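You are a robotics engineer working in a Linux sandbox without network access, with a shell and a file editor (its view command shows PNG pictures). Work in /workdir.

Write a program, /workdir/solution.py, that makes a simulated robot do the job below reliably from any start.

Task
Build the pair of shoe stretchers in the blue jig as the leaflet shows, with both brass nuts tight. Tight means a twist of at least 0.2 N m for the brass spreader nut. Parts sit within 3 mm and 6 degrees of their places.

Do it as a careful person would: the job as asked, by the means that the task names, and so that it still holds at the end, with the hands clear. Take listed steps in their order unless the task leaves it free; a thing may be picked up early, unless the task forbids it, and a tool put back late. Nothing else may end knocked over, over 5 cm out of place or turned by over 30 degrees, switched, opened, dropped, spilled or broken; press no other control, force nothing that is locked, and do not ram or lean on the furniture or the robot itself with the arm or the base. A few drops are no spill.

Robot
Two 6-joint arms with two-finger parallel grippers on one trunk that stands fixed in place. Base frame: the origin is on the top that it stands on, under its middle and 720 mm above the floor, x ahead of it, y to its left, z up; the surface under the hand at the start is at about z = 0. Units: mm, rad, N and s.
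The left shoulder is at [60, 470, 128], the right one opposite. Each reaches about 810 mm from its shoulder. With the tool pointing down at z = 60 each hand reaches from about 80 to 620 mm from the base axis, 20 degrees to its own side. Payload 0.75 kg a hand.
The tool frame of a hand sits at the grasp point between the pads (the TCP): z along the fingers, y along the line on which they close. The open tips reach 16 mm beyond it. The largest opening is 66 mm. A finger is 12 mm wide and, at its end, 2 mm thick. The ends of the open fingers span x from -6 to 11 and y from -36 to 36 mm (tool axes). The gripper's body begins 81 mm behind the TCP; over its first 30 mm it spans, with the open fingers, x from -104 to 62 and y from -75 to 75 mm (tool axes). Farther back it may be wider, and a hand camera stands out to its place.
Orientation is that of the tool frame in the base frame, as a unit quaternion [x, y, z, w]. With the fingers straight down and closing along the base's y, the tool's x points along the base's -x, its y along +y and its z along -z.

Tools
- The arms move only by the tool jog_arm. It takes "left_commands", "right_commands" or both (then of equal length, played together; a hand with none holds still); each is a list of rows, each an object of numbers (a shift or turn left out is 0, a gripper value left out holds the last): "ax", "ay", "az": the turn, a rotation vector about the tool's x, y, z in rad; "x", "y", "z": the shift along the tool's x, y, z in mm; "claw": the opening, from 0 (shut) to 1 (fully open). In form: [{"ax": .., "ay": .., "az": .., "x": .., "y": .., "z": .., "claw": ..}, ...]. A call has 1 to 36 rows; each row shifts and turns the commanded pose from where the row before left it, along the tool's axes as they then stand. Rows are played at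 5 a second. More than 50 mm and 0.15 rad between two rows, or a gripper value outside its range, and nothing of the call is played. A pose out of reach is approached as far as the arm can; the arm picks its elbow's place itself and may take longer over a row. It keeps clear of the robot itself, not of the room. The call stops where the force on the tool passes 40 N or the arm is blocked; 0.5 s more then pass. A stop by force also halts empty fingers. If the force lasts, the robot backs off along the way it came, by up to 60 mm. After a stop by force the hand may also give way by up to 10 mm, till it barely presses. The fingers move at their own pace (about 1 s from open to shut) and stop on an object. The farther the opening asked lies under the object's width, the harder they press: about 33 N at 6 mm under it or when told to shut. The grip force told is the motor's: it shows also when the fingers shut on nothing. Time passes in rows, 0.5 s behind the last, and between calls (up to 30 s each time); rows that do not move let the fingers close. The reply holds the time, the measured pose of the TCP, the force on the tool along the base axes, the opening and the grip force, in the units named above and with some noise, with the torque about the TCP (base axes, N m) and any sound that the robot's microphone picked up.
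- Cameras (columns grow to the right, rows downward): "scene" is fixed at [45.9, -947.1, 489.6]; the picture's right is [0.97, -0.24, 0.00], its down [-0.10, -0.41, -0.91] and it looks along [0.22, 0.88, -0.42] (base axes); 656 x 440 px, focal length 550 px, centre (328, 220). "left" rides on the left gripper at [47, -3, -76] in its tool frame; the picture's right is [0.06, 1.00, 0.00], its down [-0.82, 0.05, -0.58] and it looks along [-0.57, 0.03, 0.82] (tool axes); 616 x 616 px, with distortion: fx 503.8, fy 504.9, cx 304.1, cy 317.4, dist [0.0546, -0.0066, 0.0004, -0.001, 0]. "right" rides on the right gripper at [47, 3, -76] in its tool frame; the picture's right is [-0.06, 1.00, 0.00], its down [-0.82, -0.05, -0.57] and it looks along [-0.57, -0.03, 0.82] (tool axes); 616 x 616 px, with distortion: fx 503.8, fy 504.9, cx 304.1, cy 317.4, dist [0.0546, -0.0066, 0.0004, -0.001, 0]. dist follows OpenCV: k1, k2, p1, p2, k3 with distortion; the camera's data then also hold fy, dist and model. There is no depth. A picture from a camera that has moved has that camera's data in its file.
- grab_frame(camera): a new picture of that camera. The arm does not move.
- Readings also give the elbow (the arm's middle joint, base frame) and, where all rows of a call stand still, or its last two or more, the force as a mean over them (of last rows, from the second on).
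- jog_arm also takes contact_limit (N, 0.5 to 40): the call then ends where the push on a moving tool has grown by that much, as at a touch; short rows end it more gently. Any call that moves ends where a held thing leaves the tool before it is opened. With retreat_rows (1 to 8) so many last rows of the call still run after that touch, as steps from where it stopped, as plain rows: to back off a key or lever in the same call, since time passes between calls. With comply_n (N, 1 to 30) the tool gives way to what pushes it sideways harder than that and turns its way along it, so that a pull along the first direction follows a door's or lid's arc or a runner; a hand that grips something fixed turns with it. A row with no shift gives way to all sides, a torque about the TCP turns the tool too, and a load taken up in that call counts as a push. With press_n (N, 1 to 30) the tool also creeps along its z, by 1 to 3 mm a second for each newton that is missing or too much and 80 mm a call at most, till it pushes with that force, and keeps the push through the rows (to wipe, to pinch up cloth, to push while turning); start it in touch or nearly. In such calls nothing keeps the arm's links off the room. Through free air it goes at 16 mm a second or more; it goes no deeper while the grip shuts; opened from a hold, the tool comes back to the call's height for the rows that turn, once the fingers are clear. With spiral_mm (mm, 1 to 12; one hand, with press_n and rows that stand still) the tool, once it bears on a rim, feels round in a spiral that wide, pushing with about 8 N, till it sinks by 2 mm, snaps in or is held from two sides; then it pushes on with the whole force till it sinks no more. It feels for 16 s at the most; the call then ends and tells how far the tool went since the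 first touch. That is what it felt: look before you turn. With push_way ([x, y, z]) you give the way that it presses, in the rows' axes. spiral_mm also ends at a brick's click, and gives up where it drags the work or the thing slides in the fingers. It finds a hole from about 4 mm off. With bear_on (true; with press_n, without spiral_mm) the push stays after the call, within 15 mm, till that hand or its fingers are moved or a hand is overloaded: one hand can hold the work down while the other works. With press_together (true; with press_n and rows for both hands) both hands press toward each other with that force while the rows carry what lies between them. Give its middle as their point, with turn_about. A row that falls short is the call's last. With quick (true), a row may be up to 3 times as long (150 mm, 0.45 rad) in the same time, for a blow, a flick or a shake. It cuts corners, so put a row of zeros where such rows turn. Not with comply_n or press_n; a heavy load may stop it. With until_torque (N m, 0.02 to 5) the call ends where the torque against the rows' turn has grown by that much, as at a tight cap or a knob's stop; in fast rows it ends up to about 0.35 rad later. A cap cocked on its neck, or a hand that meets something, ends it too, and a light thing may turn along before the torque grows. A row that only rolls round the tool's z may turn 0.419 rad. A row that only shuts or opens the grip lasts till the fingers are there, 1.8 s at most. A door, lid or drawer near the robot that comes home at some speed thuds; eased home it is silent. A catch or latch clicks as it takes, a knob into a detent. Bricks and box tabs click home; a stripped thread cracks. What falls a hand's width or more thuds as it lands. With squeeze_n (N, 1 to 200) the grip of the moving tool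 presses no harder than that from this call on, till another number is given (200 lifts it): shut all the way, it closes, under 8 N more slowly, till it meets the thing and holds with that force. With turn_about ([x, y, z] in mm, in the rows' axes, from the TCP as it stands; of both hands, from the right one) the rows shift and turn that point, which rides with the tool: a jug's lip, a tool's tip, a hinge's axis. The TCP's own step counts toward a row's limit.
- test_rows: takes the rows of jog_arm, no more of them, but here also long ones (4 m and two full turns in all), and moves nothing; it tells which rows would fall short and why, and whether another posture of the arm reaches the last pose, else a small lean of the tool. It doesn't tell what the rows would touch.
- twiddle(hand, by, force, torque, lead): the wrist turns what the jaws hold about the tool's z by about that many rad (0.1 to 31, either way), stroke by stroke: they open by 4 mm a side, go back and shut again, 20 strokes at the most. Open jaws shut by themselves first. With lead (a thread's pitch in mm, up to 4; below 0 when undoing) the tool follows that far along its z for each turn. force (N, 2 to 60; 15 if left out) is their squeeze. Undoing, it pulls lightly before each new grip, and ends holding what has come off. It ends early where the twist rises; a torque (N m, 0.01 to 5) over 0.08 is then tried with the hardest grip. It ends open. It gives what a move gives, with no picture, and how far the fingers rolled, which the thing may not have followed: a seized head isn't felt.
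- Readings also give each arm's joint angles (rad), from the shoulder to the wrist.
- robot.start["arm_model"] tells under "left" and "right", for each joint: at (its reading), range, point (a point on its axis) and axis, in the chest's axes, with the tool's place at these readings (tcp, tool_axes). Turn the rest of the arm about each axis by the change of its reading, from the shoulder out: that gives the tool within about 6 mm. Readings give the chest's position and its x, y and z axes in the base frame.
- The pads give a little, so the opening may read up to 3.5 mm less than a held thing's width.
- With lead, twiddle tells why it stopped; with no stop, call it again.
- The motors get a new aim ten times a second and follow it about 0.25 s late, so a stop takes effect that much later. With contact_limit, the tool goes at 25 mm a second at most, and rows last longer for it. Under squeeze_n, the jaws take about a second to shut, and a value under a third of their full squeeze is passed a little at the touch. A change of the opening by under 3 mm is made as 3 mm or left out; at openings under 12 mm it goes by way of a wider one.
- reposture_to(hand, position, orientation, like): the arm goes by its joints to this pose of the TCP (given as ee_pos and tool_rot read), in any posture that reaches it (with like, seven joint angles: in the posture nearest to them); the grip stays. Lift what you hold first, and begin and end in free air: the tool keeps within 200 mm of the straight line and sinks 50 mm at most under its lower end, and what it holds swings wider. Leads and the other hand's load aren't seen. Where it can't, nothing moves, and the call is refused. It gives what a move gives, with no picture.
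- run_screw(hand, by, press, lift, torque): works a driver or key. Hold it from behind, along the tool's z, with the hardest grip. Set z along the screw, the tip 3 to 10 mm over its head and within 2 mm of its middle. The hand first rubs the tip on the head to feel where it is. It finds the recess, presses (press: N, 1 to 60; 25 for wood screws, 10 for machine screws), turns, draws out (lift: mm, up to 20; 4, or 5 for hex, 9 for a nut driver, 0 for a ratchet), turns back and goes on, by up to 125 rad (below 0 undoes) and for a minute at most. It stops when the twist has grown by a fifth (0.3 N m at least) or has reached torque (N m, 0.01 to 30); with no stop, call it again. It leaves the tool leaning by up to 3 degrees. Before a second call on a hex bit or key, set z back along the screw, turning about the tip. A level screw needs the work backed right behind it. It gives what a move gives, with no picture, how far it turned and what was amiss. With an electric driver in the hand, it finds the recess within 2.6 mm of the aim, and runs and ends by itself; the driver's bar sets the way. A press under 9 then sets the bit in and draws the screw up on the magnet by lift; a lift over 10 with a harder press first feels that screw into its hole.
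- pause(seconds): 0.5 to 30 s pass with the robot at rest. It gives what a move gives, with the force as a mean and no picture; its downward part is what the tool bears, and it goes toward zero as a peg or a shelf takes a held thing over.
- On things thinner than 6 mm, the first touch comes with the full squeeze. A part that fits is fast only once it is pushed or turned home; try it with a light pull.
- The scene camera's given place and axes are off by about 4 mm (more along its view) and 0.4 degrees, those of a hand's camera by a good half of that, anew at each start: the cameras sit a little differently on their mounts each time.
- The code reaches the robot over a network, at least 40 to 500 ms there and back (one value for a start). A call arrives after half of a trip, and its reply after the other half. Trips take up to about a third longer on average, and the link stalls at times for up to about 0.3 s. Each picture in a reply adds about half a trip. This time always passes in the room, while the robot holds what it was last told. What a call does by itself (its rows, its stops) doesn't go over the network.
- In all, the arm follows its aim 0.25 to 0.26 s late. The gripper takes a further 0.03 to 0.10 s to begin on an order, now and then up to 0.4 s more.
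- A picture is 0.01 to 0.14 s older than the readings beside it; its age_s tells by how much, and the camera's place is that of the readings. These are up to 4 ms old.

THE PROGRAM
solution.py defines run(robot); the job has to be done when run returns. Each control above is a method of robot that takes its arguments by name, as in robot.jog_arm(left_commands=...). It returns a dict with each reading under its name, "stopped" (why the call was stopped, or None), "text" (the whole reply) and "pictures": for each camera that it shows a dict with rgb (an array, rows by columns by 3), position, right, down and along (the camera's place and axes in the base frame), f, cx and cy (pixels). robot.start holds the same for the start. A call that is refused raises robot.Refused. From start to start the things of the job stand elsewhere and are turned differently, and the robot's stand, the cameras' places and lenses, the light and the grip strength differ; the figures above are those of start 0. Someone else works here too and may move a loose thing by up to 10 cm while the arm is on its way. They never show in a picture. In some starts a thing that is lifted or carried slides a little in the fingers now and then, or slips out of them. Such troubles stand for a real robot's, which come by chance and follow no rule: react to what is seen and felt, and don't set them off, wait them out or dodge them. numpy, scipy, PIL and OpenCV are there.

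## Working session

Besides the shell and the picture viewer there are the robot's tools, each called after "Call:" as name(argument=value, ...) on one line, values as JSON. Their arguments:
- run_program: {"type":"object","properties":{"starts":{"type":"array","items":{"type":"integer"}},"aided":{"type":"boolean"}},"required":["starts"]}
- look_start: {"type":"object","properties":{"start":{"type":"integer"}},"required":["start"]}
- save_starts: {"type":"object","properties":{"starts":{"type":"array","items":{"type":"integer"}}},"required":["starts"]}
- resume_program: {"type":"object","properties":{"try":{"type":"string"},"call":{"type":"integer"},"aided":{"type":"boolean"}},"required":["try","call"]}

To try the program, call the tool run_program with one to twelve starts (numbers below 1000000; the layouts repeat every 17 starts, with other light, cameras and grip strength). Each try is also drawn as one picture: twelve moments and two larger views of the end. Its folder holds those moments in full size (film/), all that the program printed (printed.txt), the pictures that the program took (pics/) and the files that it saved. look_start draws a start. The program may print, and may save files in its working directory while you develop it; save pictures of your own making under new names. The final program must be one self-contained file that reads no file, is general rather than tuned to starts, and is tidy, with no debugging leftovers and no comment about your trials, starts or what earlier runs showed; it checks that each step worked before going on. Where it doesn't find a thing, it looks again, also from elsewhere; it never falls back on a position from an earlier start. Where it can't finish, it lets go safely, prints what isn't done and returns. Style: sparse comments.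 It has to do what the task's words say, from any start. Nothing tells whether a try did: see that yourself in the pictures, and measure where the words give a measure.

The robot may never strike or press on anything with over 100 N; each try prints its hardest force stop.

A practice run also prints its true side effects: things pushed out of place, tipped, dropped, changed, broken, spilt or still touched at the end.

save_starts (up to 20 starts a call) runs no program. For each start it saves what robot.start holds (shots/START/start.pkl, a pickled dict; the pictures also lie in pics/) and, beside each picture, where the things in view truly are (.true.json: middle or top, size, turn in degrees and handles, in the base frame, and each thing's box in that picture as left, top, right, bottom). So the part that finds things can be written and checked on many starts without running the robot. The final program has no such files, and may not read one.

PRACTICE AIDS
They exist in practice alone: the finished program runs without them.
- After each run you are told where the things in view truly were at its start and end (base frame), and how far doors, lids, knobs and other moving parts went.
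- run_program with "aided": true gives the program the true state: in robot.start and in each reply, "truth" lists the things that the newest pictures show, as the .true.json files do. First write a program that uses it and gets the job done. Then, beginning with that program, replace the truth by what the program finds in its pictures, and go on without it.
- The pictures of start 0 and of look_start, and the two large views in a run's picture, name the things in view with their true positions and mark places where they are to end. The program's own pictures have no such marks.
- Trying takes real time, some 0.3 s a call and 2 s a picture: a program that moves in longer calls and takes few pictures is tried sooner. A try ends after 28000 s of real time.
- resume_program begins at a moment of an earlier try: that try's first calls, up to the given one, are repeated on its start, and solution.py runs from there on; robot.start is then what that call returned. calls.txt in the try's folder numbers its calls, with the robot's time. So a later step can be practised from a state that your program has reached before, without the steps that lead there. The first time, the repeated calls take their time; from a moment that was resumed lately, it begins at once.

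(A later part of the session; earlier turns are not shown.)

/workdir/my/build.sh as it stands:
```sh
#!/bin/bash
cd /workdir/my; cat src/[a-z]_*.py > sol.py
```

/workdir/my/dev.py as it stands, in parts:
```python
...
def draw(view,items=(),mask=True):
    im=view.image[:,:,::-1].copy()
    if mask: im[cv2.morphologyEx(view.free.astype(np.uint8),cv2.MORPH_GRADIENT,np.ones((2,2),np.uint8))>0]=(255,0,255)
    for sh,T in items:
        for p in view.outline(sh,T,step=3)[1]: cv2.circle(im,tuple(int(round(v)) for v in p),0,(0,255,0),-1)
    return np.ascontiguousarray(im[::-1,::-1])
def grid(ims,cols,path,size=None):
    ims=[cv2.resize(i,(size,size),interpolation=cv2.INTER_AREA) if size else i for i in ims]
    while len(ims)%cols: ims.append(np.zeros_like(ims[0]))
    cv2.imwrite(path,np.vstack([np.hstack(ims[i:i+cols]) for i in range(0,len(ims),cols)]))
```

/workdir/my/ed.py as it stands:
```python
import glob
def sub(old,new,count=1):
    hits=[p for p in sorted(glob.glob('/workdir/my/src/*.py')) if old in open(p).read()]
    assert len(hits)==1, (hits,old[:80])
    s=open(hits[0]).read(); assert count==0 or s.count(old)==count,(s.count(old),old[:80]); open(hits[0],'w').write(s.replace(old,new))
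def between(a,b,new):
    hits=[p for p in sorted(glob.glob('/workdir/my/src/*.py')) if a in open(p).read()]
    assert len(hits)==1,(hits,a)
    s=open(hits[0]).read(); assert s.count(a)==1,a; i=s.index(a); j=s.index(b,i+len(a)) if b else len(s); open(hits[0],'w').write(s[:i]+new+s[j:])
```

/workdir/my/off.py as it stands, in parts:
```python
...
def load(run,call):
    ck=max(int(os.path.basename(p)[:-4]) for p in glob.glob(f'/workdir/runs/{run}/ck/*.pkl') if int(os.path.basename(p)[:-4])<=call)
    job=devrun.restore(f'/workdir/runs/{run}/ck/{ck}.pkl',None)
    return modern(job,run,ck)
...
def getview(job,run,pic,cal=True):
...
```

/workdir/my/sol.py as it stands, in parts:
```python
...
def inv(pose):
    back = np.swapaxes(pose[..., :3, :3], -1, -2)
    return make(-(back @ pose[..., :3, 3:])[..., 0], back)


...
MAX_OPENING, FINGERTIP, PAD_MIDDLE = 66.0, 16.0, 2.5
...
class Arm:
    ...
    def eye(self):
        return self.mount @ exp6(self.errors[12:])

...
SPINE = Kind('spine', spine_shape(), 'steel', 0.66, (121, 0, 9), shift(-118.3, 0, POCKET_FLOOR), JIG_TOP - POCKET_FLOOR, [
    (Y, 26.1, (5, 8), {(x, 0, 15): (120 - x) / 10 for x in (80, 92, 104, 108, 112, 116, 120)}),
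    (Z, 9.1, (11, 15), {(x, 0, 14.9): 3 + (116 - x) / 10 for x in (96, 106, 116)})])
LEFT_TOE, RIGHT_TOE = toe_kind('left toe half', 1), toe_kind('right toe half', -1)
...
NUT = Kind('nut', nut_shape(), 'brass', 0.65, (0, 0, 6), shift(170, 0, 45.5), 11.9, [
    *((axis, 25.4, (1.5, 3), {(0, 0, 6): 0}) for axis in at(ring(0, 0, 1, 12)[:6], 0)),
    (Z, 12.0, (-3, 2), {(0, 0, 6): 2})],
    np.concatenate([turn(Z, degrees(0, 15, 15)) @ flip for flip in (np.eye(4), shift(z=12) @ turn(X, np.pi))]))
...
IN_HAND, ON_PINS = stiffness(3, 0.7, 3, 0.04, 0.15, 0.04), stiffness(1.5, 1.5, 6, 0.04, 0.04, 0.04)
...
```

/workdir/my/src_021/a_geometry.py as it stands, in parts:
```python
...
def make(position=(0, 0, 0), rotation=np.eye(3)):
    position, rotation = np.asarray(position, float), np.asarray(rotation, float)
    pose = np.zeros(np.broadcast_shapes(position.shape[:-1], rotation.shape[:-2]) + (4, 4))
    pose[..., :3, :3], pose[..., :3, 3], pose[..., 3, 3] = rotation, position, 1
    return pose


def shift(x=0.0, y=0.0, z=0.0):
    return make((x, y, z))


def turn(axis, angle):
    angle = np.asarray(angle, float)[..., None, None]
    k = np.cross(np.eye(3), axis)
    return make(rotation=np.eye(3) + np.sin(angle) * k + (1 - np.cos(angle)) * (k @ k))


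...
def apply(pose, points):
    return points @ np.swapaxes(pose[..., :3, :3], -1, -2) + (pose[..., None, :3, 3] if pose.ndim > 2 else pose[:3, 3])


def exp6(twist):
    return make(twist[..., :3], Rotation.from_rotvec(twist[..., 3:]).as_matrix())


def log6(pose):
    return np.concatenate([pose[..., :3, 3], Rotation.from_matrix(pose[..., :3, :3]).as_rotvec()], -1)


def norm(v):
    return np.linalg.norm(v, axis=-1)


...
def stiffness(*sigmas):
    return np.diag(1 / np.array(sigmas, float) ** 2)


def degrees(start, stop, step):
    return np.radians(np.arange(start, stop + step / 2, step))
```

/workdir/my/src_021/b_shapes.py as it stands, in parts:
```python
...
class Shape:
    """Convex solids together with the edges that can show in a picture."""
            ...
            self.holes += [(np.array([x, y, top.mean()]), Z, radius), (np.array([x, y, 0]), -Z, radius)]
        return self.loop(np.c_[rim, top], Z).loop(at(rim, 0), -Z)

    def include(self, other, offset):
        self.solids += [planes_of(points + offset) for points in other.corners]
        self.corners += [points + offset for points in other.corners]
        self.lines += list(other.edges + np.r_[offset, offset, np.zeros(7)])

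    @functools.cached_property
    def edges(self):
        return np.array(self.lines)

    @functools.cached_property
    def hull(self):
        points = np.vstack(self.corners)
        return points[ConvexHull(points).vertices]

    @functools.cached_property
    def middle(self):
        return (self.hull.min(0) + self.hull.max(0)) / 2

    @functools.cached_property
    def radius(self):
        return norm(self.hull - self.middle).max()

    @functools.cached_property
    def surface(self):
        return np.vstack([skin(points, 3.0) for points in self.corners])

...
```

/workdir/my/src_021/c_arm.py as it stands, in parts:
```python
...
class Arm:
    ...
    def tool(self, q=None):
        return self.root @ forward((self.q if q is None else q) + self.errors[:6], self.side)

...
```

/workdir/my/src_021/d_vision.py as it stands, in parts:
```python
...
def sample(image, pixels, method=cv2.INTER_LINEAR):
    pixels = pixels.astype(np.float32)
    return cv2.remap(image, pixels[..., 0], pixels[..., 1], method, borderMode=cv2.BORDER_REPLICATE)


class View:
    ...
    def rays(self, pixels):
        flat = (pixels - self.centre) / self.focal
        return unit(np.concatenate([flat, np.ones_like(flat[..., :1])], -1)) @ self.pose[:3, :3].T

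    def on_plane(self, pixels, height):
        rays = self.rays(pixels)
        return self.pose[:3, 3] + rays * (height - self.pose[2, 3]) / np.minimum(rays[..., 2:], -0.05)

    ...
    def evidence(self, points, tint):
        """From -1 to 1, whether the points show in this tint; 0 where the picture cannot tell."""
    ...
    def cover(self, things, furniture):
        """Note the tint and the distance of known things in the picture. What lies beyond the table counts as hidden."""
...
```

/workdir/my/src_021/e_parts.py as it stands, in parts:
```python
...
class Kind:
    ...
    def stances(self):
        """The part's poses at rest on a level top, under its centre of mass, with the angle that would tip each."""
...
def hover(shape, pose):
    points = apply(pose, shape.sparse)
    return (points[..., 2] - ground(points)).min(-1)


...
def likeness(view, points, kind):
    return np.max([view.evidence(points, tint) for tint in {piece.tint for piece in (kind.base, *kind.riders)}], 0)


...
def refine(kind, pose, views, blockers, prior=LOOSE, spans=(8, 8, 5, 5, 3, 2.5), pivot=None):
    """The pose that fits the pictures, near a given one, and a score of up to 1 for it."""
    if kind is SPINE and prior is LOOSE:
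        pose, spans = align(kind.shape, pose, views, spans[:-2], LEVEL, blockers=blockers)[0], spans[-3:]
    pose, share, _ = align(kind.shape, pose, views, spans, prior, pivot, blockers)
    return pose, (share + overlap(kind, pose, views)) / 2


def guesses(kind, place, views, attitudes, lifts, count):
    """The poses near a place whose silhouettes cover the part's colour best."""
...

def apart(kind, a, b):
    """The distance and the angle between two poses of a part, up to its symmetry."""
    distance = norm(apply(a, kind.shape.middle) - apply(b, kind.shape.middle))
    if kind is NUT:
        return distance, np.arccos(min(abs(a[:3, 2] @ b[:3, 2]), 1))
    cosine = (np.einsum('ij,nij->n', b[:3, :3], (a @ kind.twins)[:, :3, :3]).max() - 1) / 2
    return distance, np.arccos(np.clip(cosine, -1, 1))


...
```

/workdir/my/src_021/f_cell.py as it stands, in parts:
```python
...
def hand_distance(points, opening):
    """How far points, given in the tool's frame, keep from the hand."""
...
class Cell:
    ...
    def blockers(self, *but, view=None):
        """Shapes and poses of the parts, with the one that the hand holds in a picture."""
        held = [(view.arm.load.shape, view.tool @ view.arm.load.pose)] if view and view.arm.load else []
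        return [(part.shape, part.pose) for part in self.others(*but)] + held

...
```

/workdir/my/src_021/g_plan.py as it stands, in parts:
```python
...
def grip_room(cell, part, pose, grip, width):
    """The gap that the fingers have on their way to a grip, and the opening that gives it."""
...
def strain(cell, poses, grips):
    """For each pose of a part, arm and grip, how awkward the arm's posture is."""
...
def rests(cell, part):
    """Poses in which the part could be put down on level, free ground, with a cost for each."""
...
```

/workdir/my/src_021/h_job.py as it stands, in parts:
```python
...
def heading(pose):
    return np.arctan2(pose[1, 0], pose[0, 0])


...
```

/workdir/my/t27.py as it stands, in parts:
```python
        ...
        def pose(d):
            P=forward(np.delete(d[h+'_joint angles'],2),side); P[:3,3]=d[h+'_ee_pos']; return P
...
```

View /workdir/my/o.png

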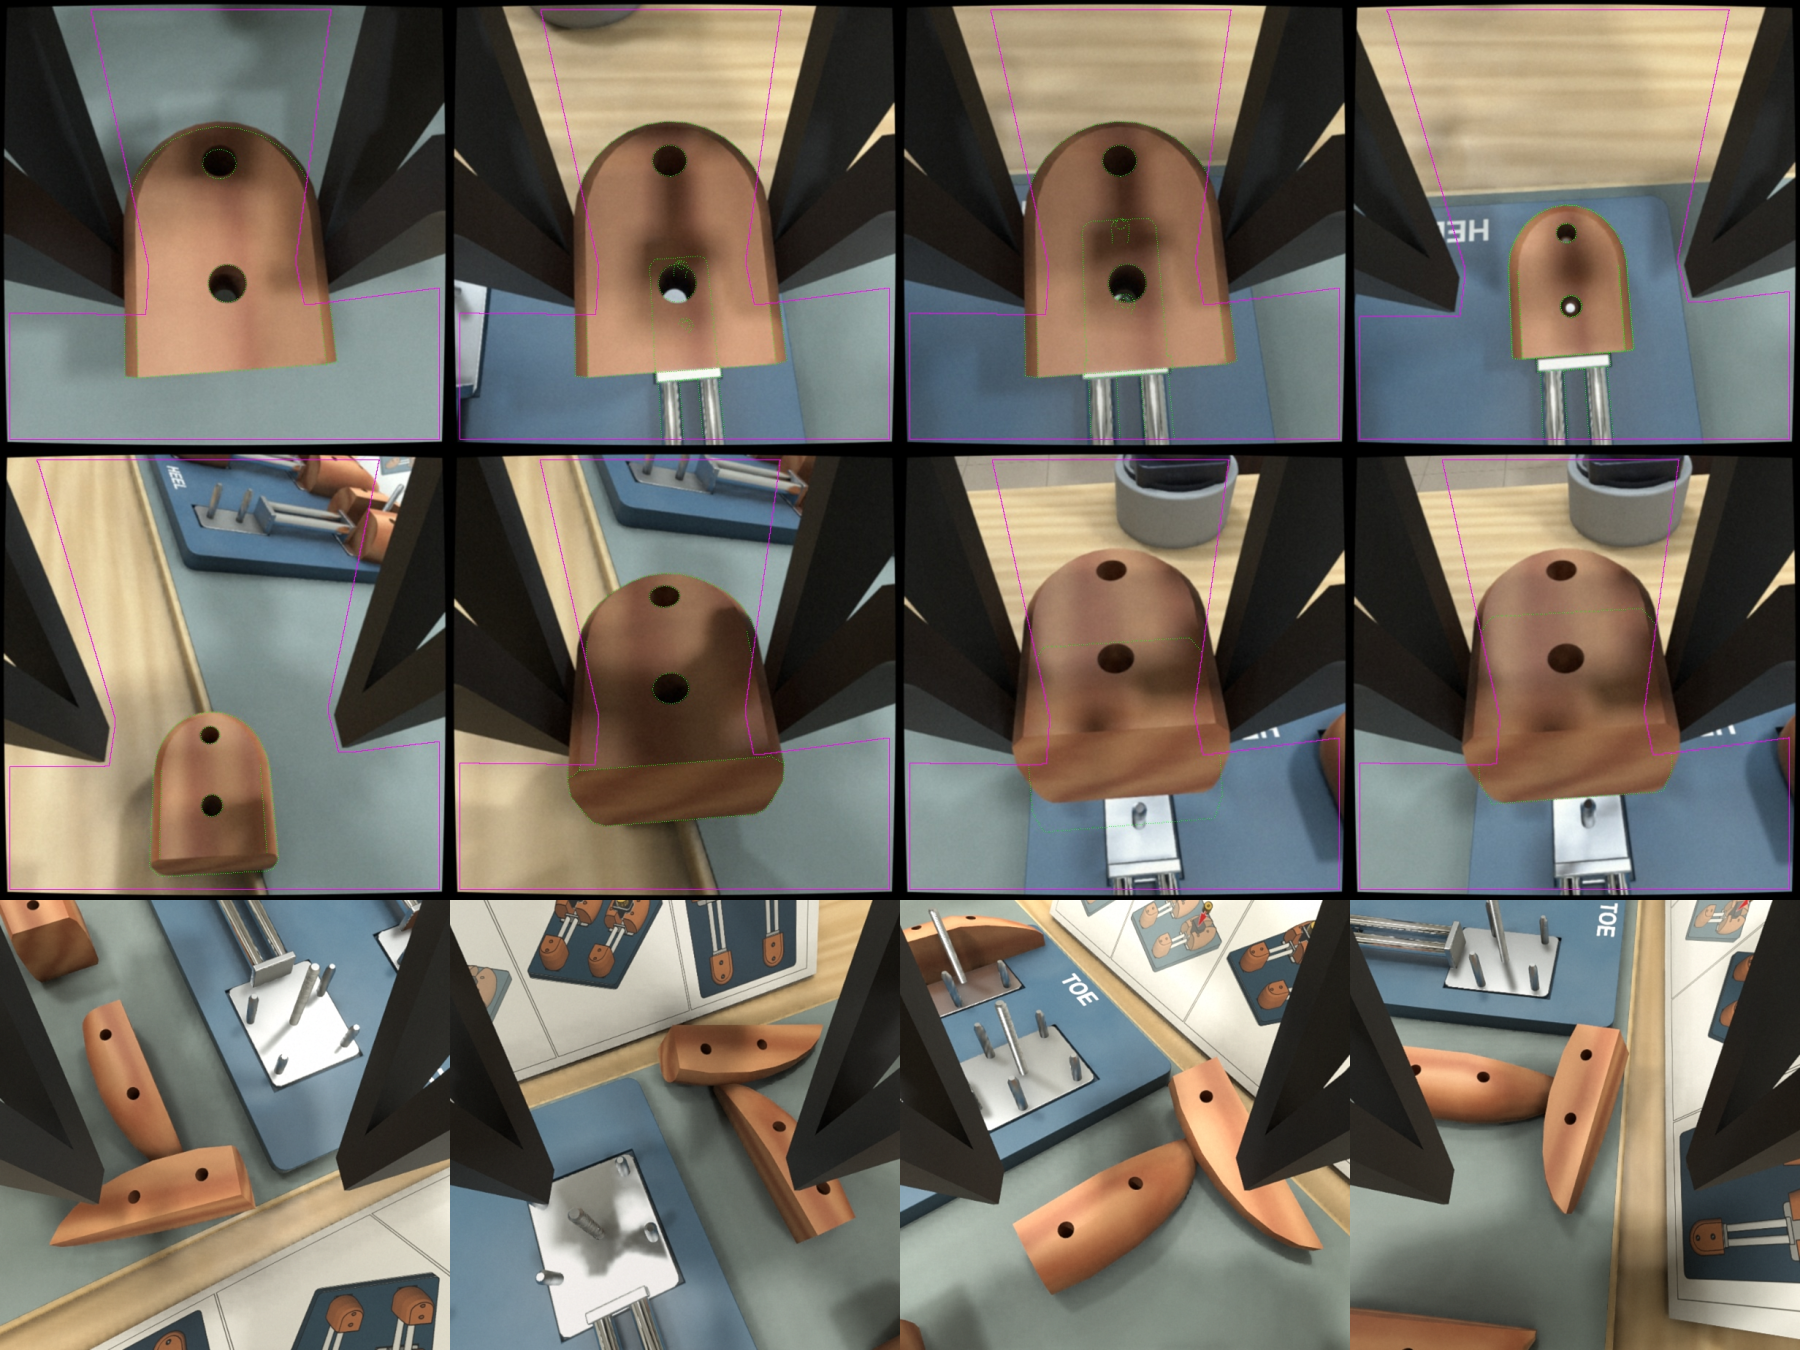

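```bash
cd /workdir/my; cat > t34.py <<'E'
from off import *
sol.LOG=lambda *a: print(*a)
job=load('021_start28',270)
part=[p for p in job.parts if p.kind is LEFT_TOE and not p.station][0]
print(part.pose)
grips,widths,dis=part.kind.grips
c=strain(job,part.pose[None],grips)[0]
print(len(grips),np.isfinite(c).sum(1))
T=part.pose@grips
up=(T[:,2,2]<-0.55)&(np.abs(T[:,2,1])<0.62); print(up.sum(),[ (w,(up&(widths==w)).sum(), np.abs(T[widths==w][:,2,1]).min().round(2)) for w in np.unique(widths)])
for w in np.unique(widths):
    ok=np.nonzero(np.isfinite(c).any(0)&(widths==w))[0]
    r=[grip_room(job,part,part.pose,grips[g],w)[0] for g in ok[::3]]
    print(w,len(ok),np.sort(r)[::-1][:8])
print([(s[2,:3].round(2),round(t,2)) for s,t in part.kind.stances])
sp,sc=rests(job,part); print(len(sp))
cc=strain(job,sp,grips); print(np.isfinite(cc).any(0).sum(1), [(w,np.isfinite(cc[:,:,widths==w]).any((0,1)).sum(),(np.isfinite(cc[:,:,widths==w]).any((0))&np.isfinite(c[:,widths==w])).sum()) for w in np.unique(widths)])
job=load('021_start18',313); arm=job.arms[1]; part=arm.load; print(part.pose,part.misses)
print(hand_distance(apply(part.pose,part.shape.surface),arm.width+6))
E
python3 t34.py
```

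```text
[[  -0.17   -0.94    0.28  137.09]
 [  -0.95    0.23    0.21 -132.  ]
 [  -0.27   -0.24   -0.93   57.38]
 [   0.      0.      0.      1.  ]]
1643 [  0 232]
336 [(np.float64(32.8), np.int64(252), np.float64(0.24)), (np.float64(33.4), np.int64(0), np.float64(0.93)), (np.float64(37.7), np.int64(0), np.float64(0.83)), (np.float64(44.5), np.int64(84), np.float64(0.49))]
32.8 199 [8.91 8.9  8.9  8.9  7.31 7.16 6.53 5.93]
33.4 0 []
37.7 0 []
44.5 33 [-18.02 -18.19 -18.59 -18.68 -18.77 -18.83 -19.01 -19.65]
[(array([0., 1., 0.]), np.float64(0.79)), (array([0., 0., 1.]), np.float64(0.79)), (array([-0.2 , -0.64, -0.74]), np.float64(0.19)), (array([-0.15, -0.98, -0.15]), np.float64(0.12)), (array([1., 0., 0.]), np.float64(0.31))]
244
[707 707] [(np.float64(32.8), np.int64(426), np.int64(0)), (np.float64(33.4), np.int64(143), np.int64(0)), (np.float64(37.7), np.int64(70), np.int64(0)), (np.float64(44.5), np.int64(68), np.int64(0))]
[[ 0.84 -0.   -0.54 24.22]
 [ 0.01 -1.    0.02  0.17]
 [-0.54 -0.02 -0.84 -0.18]
 [ 0.    0.    0.    1.  ]] 0
2.8529110242117652
```

```bash
cd /workdir/my; cat > t35.py <<'E'
from off import *
job=load('021_start26',143); job.arms[0].load=None
views=[getview(job,'021_start26',p) for p in (59,60,61,62,63,64)]
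ims=[]
for v in views:
    v.cover(job.blockers(),job.furniture)
    px=np.stack(np.meshgrid(np.arange(616.),np.arange(616.)),-1)
    e=v.evidence(v.on_plane(px,20),'steel')
    ims.append(cv2.cvtColor(((e+1)*127).astype(np.uint8),cv2.COLOR_GRAY2BGR)[::-1,::-1])
grid(ims,3,'o.png',400)
E
python3 t35.py
```

```text
(no output)
```

View /workdir/my/o.png

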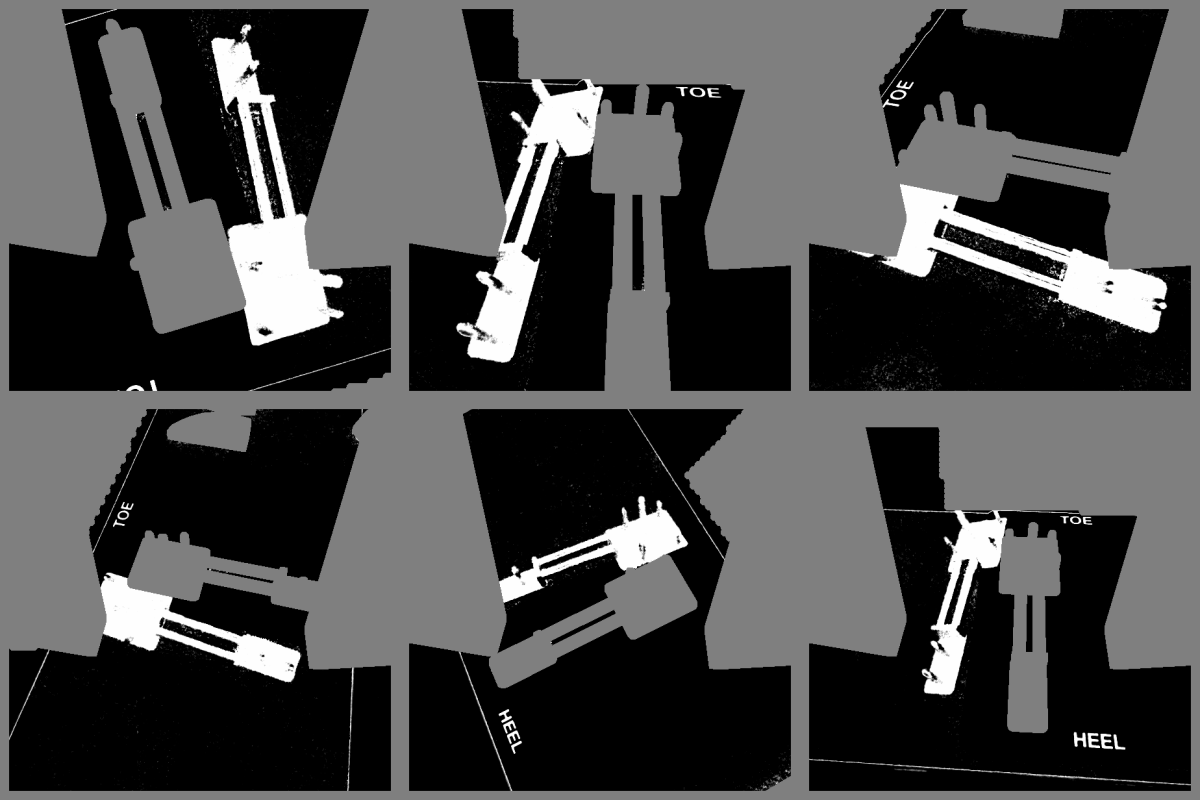

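```bash
cd /workdir/my; cat > e8.py <<'E'
from ed import *
sub('''    @functools.cached_property
    def envelope(self):''','''    @functools.cached_property
    def patches(self):
        """Points spread evenly over the surface, and normals as long as the area that each stands for."""
        hulls, count = [ConvexHull(points) for points in self.corners], 500
        a, b, c = np.swapaxes(np.concatenate([hull.points[hull.simplices] for hull in hulls]), 0, 1)
        area, steps = np.cumsum(norm(np.cross(b - a, c - a)) / 2), np.arange(count) + 0.5
        i, uv = np.searchsorted(area, steps / count * area[-1]), np.outer(steps, (0.7549, 0.5698)) % 1
        u, v = np.where(uv.sum(1) > 1, 1 - uv.T, uv.T)[..., None]
        normals = np.vstack([hull.equations[:, :3] for hull in hulls])[i] * area[-1] / count
        return np.float32(a[i] + u * (b - a)[i] + v * (c - a)[i]), np.float32(normals)

    @functools.cached_property
    def envelope(self):''')
sub('''def apart(kind, a, b):''','''class Coverage:
    """Rates many poses at once by how much of a part's colour their silhouettes cover."""

    def __init__(self, kind, views, place):
        self.shape, self.views, self.maps = kind.shape, views, []
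        for view in views:
            pixels = np.stack(np.meshgrid(*[np.arange(0, n, 2.0) for n in view.size]), -1)
            distance = norm(place - view.pose[:3, 3])
            evidence = likeness(view, view.pose[:3, 3] + view.rays(pixels) * distance, kind)
            self.maps.append(cv2.GaussianBlur(evidence, (0, 0), 0.6 * view.focal / distance) * distance ** 2)

    def __call__(self, poses):
        total = 0
        for view, evidence in zip(self.views, self.maps):
            seen = np.float32(inv(view.pose) @ poses)
            points, normals = apply(seen, self.shape.patches[0]), self.shape.patches[1] @ np.swapaxes(seen[:, :3, :3], 1, 2)
            depth = np.maximum(points[..., 2], 5)
            area = np.maximum(-np.einsum('npk,npk->np', points, normals), 0) / (depth * depth * depth)
            total += (area * sample(evidence, (points[..., :2] * (view.focal / depth)[..., None] + view.centre) / 2)).sum(1)
        return total


def distinct(kind, scores, poses, count, gap):
    """The best poses that differ by more than a gap at the part's ends, with their scores."""
    chosen, ends = [], apply(poses, kind.shape.middle + kind.shape.radius * (np.eye(3)[2:] * 0 if kind is NUT else np.eye(3)))
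    scores = np.array(scores, float)
    while len(chosen) < count and np.isfinite(scores).any():
        i = scores.argmax()
        chosen.append((scores[i], poses[i]))
        scores[norm(ends - ends[i]).max(1) < gap] = -np.inf
    return chosen


def climb(kind, rate, poses, random):
    """Improve poses by ever smaller random steps, dropping the worse ones on the way."""
    middle, scores = make(kind.shape.middle), rate(poses)
    reach = np.sort([np.ptp(kind.shape.hull, axis=0) / 2] * 3 * (1 - np.eye(3)), axis=1)[:, -1]
    for size in np.geomspace(6, 0.8, 24):
        best = np.argsort(-scores)[:max(int(0.87 * len(scores)), 8)]
        poses, scores = poses[best], scores[best]
        steps = random.normal(0, size, (12, len(poses), 6)) * (random.random((12, len(poses), 6)) < 0.5) / np.r_[1, 1, 1, reach]
        tries = poses @ middle @ exp6(steps.reshape(-1, 6)).reshape(12, -1, 4, 4) @ inv(middle)
        rated = rate(tries.reshape(-1, 4, 4)).reshape(12, -1)
        i = rated.argmax(0), np.arange(len(poses))
        poses, scores = np.where((rated[i] > scores)[:, None, None], tries[i], poses), np.maximum(rated[i], scores)
    return scores, poses


def apart(kind, a, b):''')
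E
python3 e8.py; ./build.sh; cat > t36.py <<'E'
from off import *
job=load('021_start26',143); job.arms[0].load=None
allv=[getview(job,'021_start26',p) for p in (59,60,61,62,63,64)]
bl=job.blockers(); rnd=np.random.default_rng(0); ims=[]
for views,place in ((allv[:3],np.array([82.,111,18])),(allv[3:],np.array([-61.,127,18]))):
    for v in views: v.cover(bl,job.furniture)
    t=time.time()
    g=guesses(SPINE,place,views,make(rotation=(turn(Z,degrees(0,355,5))@SPINE.stances[0][0])[:,:3,:3]),[0.],4)
    print([ (round(s),p[:3,3].round(),round(heading(p)*57)) for s,p in g],time.time()-t)
    rate=Coverage(SPINE,views,place)
    ax=shift(103,0,15)
    seeds=np.concatenate([p@ax@turn(Z,f)@turn(X,degrees(0,340,20))@inv(ax) for _,p in g[:3] for f in (0,np.pi)])
    seeds[:,2,3]-=hover(SPINE.shape,seeds)
    sc,ps=climb(SPINE,rate,seeds,rnd); print(time.time()-t)
    for s,p in distinct(SPINE,sc,ps,4,8):
        q,r=refine(SPINE,p,views,bl,stiffness(8,8,5,.2,.2,.3),(5,5,3,2.5)); print(round(s),p[2,:3],round(r,2),apply(q,SPINE.shape.middle),q[2,:3],hover(SPINE.shape,q))
    print(time.time()-t)
print('--- in hand')
for run,call,pic in (('021_start18',309,100),('021_start18',309,101),('021_start33',300,100),('021_start19',125,53),('021_start19',108,49),('021_start25',110,49)):
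    job=load(run,call); v=getview(job,run,pic); arm=v.arm; part=arm.load
    if part is None: print('no load',run); continue
    v.cover((),Shape()); t=time.time()
    pivot,known=v.tool@shift(PAD_MIDDLE,0,10),v.tool@part.taken
    rate=Coverage(part.kind,[v],pivot[:3,3])
    a,x,z=np.mgrid[-.9:.91:.06,-12:12.1:2,-12:12.1:2].reshape(3,-1)
    poses=pivot@make(np.c_[x,0*x,z])@turn(Y,a)@inv(pivot)@known
    sc=rate(poses); print(run,pic,part.kind.name,'%.1fs'%(time.time()-t),'at known',rate(known[None]))
    out=[]
    for s,p in distinct(part.kind,sc,poses,12,4):
        q,r=refine(part.kind,p,[v],(),IN_HAND,(14,9,6,4,3),pivot); out.append((r,q))
        print('  ',round(s),(log6(inv(pivot)@p@inv(known)@pivot)*[1,1,1,57,57,57])[[0,2,4]],round(r,2),(log6(inv(pivot)@q@inv(known)@pivot)*[1,1,1,57,57,57]))
    print(time.time()-t); ims.append(draw(v,[(part.shape,max(out,key=lambda o:o[0])[1])]))
grid(ims,3,'o.png')
E
python3 t36.py
```

```text
[(10732, array([-94., 132.,  25.]), -5), (6926, array([-88., 147.,  25.]), -15), (6631, array([249., 105.,  25.]), 179), (6496, array([244.,  75.,  25.]), 169)] 0.23261713981628418
0.7118394374847412
20899 [ 0.07 -0.35  0.93] 0.74 [ 10.03 128.3   46.85] [ 0.04 -0.36  0.93] -0.5699786986577173
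20608 [ 0.04 -0.25  0.97] 0.64 [ 10.56 127.22  47.88] [ 0.03 -0.26  0.97] -0.8427331050842959
20570 [ 0.02 -0.31  0.95] 0.64 [ 10.92 127.79  47.49] [ 0.02 -0.3   0.95] -0.673191711845675
20386 [ 0.11 -0.34  0.93] 0.59 [  9.59 128.88  50.96] [ 0.09 -0.32  0.94] -1.020088947580497
1.1025941371917725
[(12426, array([-87., 130.,  25.]), -5), (8068, array([-87., 148.,  25.]), -15), (4389, array([-90., 112.,  25.]), 5), (3883, array([-81.,  43.,  25.]), 20)] 0.20945167541503906
0.6622292995452881
16346 [ 0.04 -0.35  0.94] 0.76 [ 10.26 128.06  46.77] [ 0.04 -0.36  0.93] -0.27136865817098865
16211 [ 0.04 -0.27  0.96] 0.72 [ 10.15 127.81  47.28] [ 0.04 -0.34  0.94] 0.06202517279348996
0.8025403022766113
--- in hand
021_start18 100 heel block 0.2s at known [2053.39]
   2661 [-6.   -6.   20.52] 0.71 [-5.91  0.28 -5.85  0.64 20.48  0.88]
   2654 [ -4.   -10.    27.36] 0.66 [-4.92 -0.13 -8.38 -0.2  28.72  0.57]
   2644 [-6.   -4.   10.26] 0.71 [-5.91  0.01 -3.83  0.44  8.48  0.51]
   2627 [-4.   -8.   30.78] 0.66 [-5.07  0.26 -7.64  0.31 29.56  0.91]
   2620 [-6.   -4.    3.42] 0.96 [-4.79  0.09 -3.61  1.03 -0.42  0.5 ]
   2616 [-4.   -6.    6.84] 0.8 [-5.17  0.09 -3.58  0.81  1.94  0.49]
   2615 [-4.   -6.   13.68] 0.72 [-6.04  0.14 -4.64  0.87 13.07  0.79]
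   2605 [-4. -4. -0.] 0.96 [-4.79  0.09 -3.61  1.03 -0.42  0.5 ]
   2590 [-8.   -4.   13.68] 0.72 [-6.1   0.16 -4.75  0.86 14.78  0.83]
   2588 [-6.   -4.   23.94] 0.66 [-6.34 -0.44 -4.32 -0.29 21.69  0.44]
   2588 [ -4.   -10.    20.52] 0.66 [-5.18  0.21 -8.43 -0.65 20.46  0.25]
   2580 [-6.   -2.   -3.42] 0.96 [-4.8   0.09 -3.6   1.03 -0.42  0.51]
0.28909730911254883
021_start18 101 heel block 0.1s at known [2076.8]
   2672 [ -4.   -10.    27.36] 0.65 [-4.8  -0.31 -8.74 -0.77 28.88  0.27]
   2667 [-6.   -6.   20.52] 0.7 [-5.91  0.34 -5.84  0.29 20.38  0.71]
   2648 [-6.   -4.   10.26] 0.75 [-5.8   0.18 -4.22  0.91  8.57  0.72]
   2641 [-4.   -8.   30.78] 0.66 [-5.02  0.36 -7.72 -0.22 29.77  0.61]
   2629 [-4.   -6.   13.68] 0.72 [-6.01  0.14 -4.56  0.91 12.35  0.79]
   2628 [-4.   -6.    6.84] 0.95 [-4.78  0.09 -3.63  1.04 -0.46  0.54]
   2623 [-6.   -4.    3.42] 0.95 [-4.78  0.09 -3.63  1.04 -0.46  0.53]
   2611 [-4. -4. -0.] 0.95 [-4.78  0.09 -3.63  1.04 -0.46  0.54]
   2604 [ -4.   -10.    20.52] 0.66 [-5.13  0.14 -8.62  0.77 20.51  0.94]
   2595 [-6.   -4.   23.94] 0.66 [-6.18 -0.48 -4.84 -0.37 22.56  0.45]
   2593 [-8.   -4.   13.68] 0.72 [-6.07  0.18 -4.74  0.82 14.25  0.82]
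   2592 [ -4.  -12.   34.2] 0.7 [ -3.22   0.12 -12.57  -0.46  34.42   0.49]
0.2250080108642578
021_start33 100 heel block 0.1s at known [2137.39]
   2667 [  0.   -12.    47.88] 0.7 [  0.63  -0.   -12.82   0.42  46.68   0.28]
   2650 [  0.  -10.   51.3] 0.7 [  0.75  -0.13 -10.94  -0.35  49.09  -0.33]
   2635 [-4.   -6.   30.78] 0.65 [-4.13  0.4  -5.49  0.73 32.57  0.39]
   2633 [ -2.   -12.    41.04] 0.7 [ -0.59  -0.08 -13.78  -0.33  40.15  -0.29]
   2607 [-6.   -2.   23.94] 0.68 [-6.1   0.03 -1.67  0.52 23.53  0.18]
   2605 [-6.    0.    6.84] 0.72 [-6.43 -0.14  0.59  0.05  4.68 -0.06]
   2599 [-6.  -2.  17.1] 0.7 [-6.59  0.   -0.76  0.05 17.55 -0.07]
   2598 [-6.    0.   13.68] 0.71 [-6.66  0.   -0.32  0.45 12.43  0.09]
   2597 [-2.   -8.   37.62] 0.69 [-2.62 -0.01 -8.69 -0.49 36.65 -0.38]
   2591 [ -2.  -10.   34.2] 0.71 [-2.41  0.2  -9.25 -0.99 36.98 -0.69]
   2588 [-4.   -8.   27.36] 0.65 [-3.99  0.07 -8.51 -0.22 26.78 -0.19]
   2587 [-4.  -4.  34.2] 0.66 [-4.49 -0.   -3.36  0.72 33.97  0.36]
0.22623610496520996
021_start19 53 spine 0.1s at known [936.04]
   56194 [-6.   -6.   47.88] 0.23 [-5.47 -0.06 -5.8  -0.53 47.74  0.39]
   30452 [-6.  -2.  51.3] 0.22 [-5.96 -0.01 -2.16 -0.08 51.62 -0.07]
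   28125 [ -2.  -10.   51.3] 0.14 [ -2.    0.  -10.    0.   51.3   0. ]
   24290 [-10.    -0.    47.88] 0.26 [-9.65 -0.14  0.15  0.05 47.72  0.31]
   19174 [-12.    -8.    44.46] 0.22 [-12.36   0.02  -8.73   0.07  43.68  -0.05]
   10483 [-2.  -0.  51.3] 0.22 [-1.67 -0.04  0.23 -0.38 51.62  0.28]
   9491 [ 4.  -8.  51.3] 0.14 [ 4.   0.  -8.   0.  51.3  0. ]
   8409 [-10.    4.   51.3] 0.23 [-9.76 -0.04  5.07  0.38 52.19 -0.17]
   3079 [-4.   12.   37.62] 0.41 [-3.24  0.05  9.78 -0.38 36.5   0.26]
   3034 [-10.   -10.    47.88] 0.24 [-9.95  0.09 -9.91  0.13 47.63 -0.02]
   3003 [-8.  10.  34.2] 0.39 [-7.76  0.17 10.34 -0.93 34.63  0.36]
   1995 [-12.     8.    30.78] 0.36 [-11.56   0.1    6.67  -1.17  31.03   0.39]
0.34987425804138184
no load 021_start19
021_start25 49 spine 0.1s at known [752.3]
   19310 [-12.  -12.   51.3] 0.26 [-11.98   0.03 -11.93   0.11  51.54  -0.03]
   17726 [-4.  -4.  51.3] 0.24 [-4.84  0.04 -4.61 -0.35 50.45  0.18]
   16793 [-6.   -8.   47.88] 0.31 [-5.84  0.08 -7.84  0.78 48.06 -0.1 ]
   16142 [-10.    -6.    47.88] 0.24 [-9.89  0.1  -6.01  0.45 50.01 -0.29]
   7495 [-12.   -10.    44.46] 0.24 [-11.4    0.06  -9.64   0.29  42.64  -0.28]
   5352 [  4.  -10.   51.3] 0.25 [ 3.77  0.08 -9.96  0.51 51.02  0.21]
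   2706 [-12.   -6.   51.3] 0.24 [-12.39   0.14  -6.32   0.53  50.94  -0.3 ]
   2329 [-10.   -12.    -6.84] 0.52 [ -7.34   0.1  -15.17  -0.39  -5.79  -0.24]
   2310 [-10.   -12.   -10.26] 0.54 [ -9.76  -0.05 -11.27  -0.59 -11.08  -0.55]
   2310 [-10.   -10.    -3.42] 0.53 [ -6.18   0.08 -13.74  -0.18  -2.64  -0.17]
   2229 [-12.    -8.    -6.84] 0.56 [-14.23   0.21  -4.88  -0.08  -8.27  -0.32]
   2216 [ -6.   -10.    -6.84] 0.55 [-6.57 -0.1  -9.79 -0.21 -6.88 -0.35]
0.4139590263366699
```

```bash
cd /workdir/my; wc -l src/*; ls
```

```text
    80 src/a_geometry.py
   206 src/b_shapes.py
   279 src/c_arm.py
   260 src/d_vision.py
   328 src/e_parts.py
   203 src/f_cell.py
   123 src/g_plan.py
   587 src/h_job.py
  2066 total
__pycache__
a.png
an8.py
an8b.py
an9.py
arr.py
b.png
build.sh
c.png
cal1.py
cal2.py
cal3.py
cal4.py
cal5.py
calls.py
cams1.pkl
cams2.pkl
cams3.pkl
crop.py
dev.py
devrun.py
e1.py
e2.py
e3.py
e4.py
e5.py
e6.py
e7.py
e8.py
ed.py
fit2.py
fit_heel.py
fit_rest.py
fit_rest2.py
fit_spine.py
fric.py
fric2.py
heel.pkl
jigmean.npy
kin.py
lg.sh
mont.py
nut.pkl
o.png
o1.txt
o2.txt
off.py
ovs.py
parts0.pkl
parts0.py
parts10.pkl
parts13.pkl
parts15.pkl
parts5.pkl
parts6.pkl
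parts7.pkl
parts9.pkl
replay.py
scenes0.png
scenes1.png
scenes2.png
seg.sh
shapefit.py
sheet.py
sol.py
spine.pkl
spine2.pkl
spine3.pkl
src
src_018
src_019
src_020
src_021
strokes.py
t1.py
t10.py
t11.py
t12.py
t13.py
t14.py
t15.py
t16.py
t17.py
t18.py
t19.py
t2.py
t20.py
t21.py
t22.py
t23.py
t24.py
t25.py
t26.py
t27.py
t28.py
t29.py
t3.py
t30.py
t31.py
t32.py
t33.py
t34.py
t35.py
t36.py
t4.py
t5.py
t6.py
t7.py
t8.py
t9.py
toe.pkl
toe2.pkl
truth.py
vis0.py
wedge.pkl
xlib.py
```

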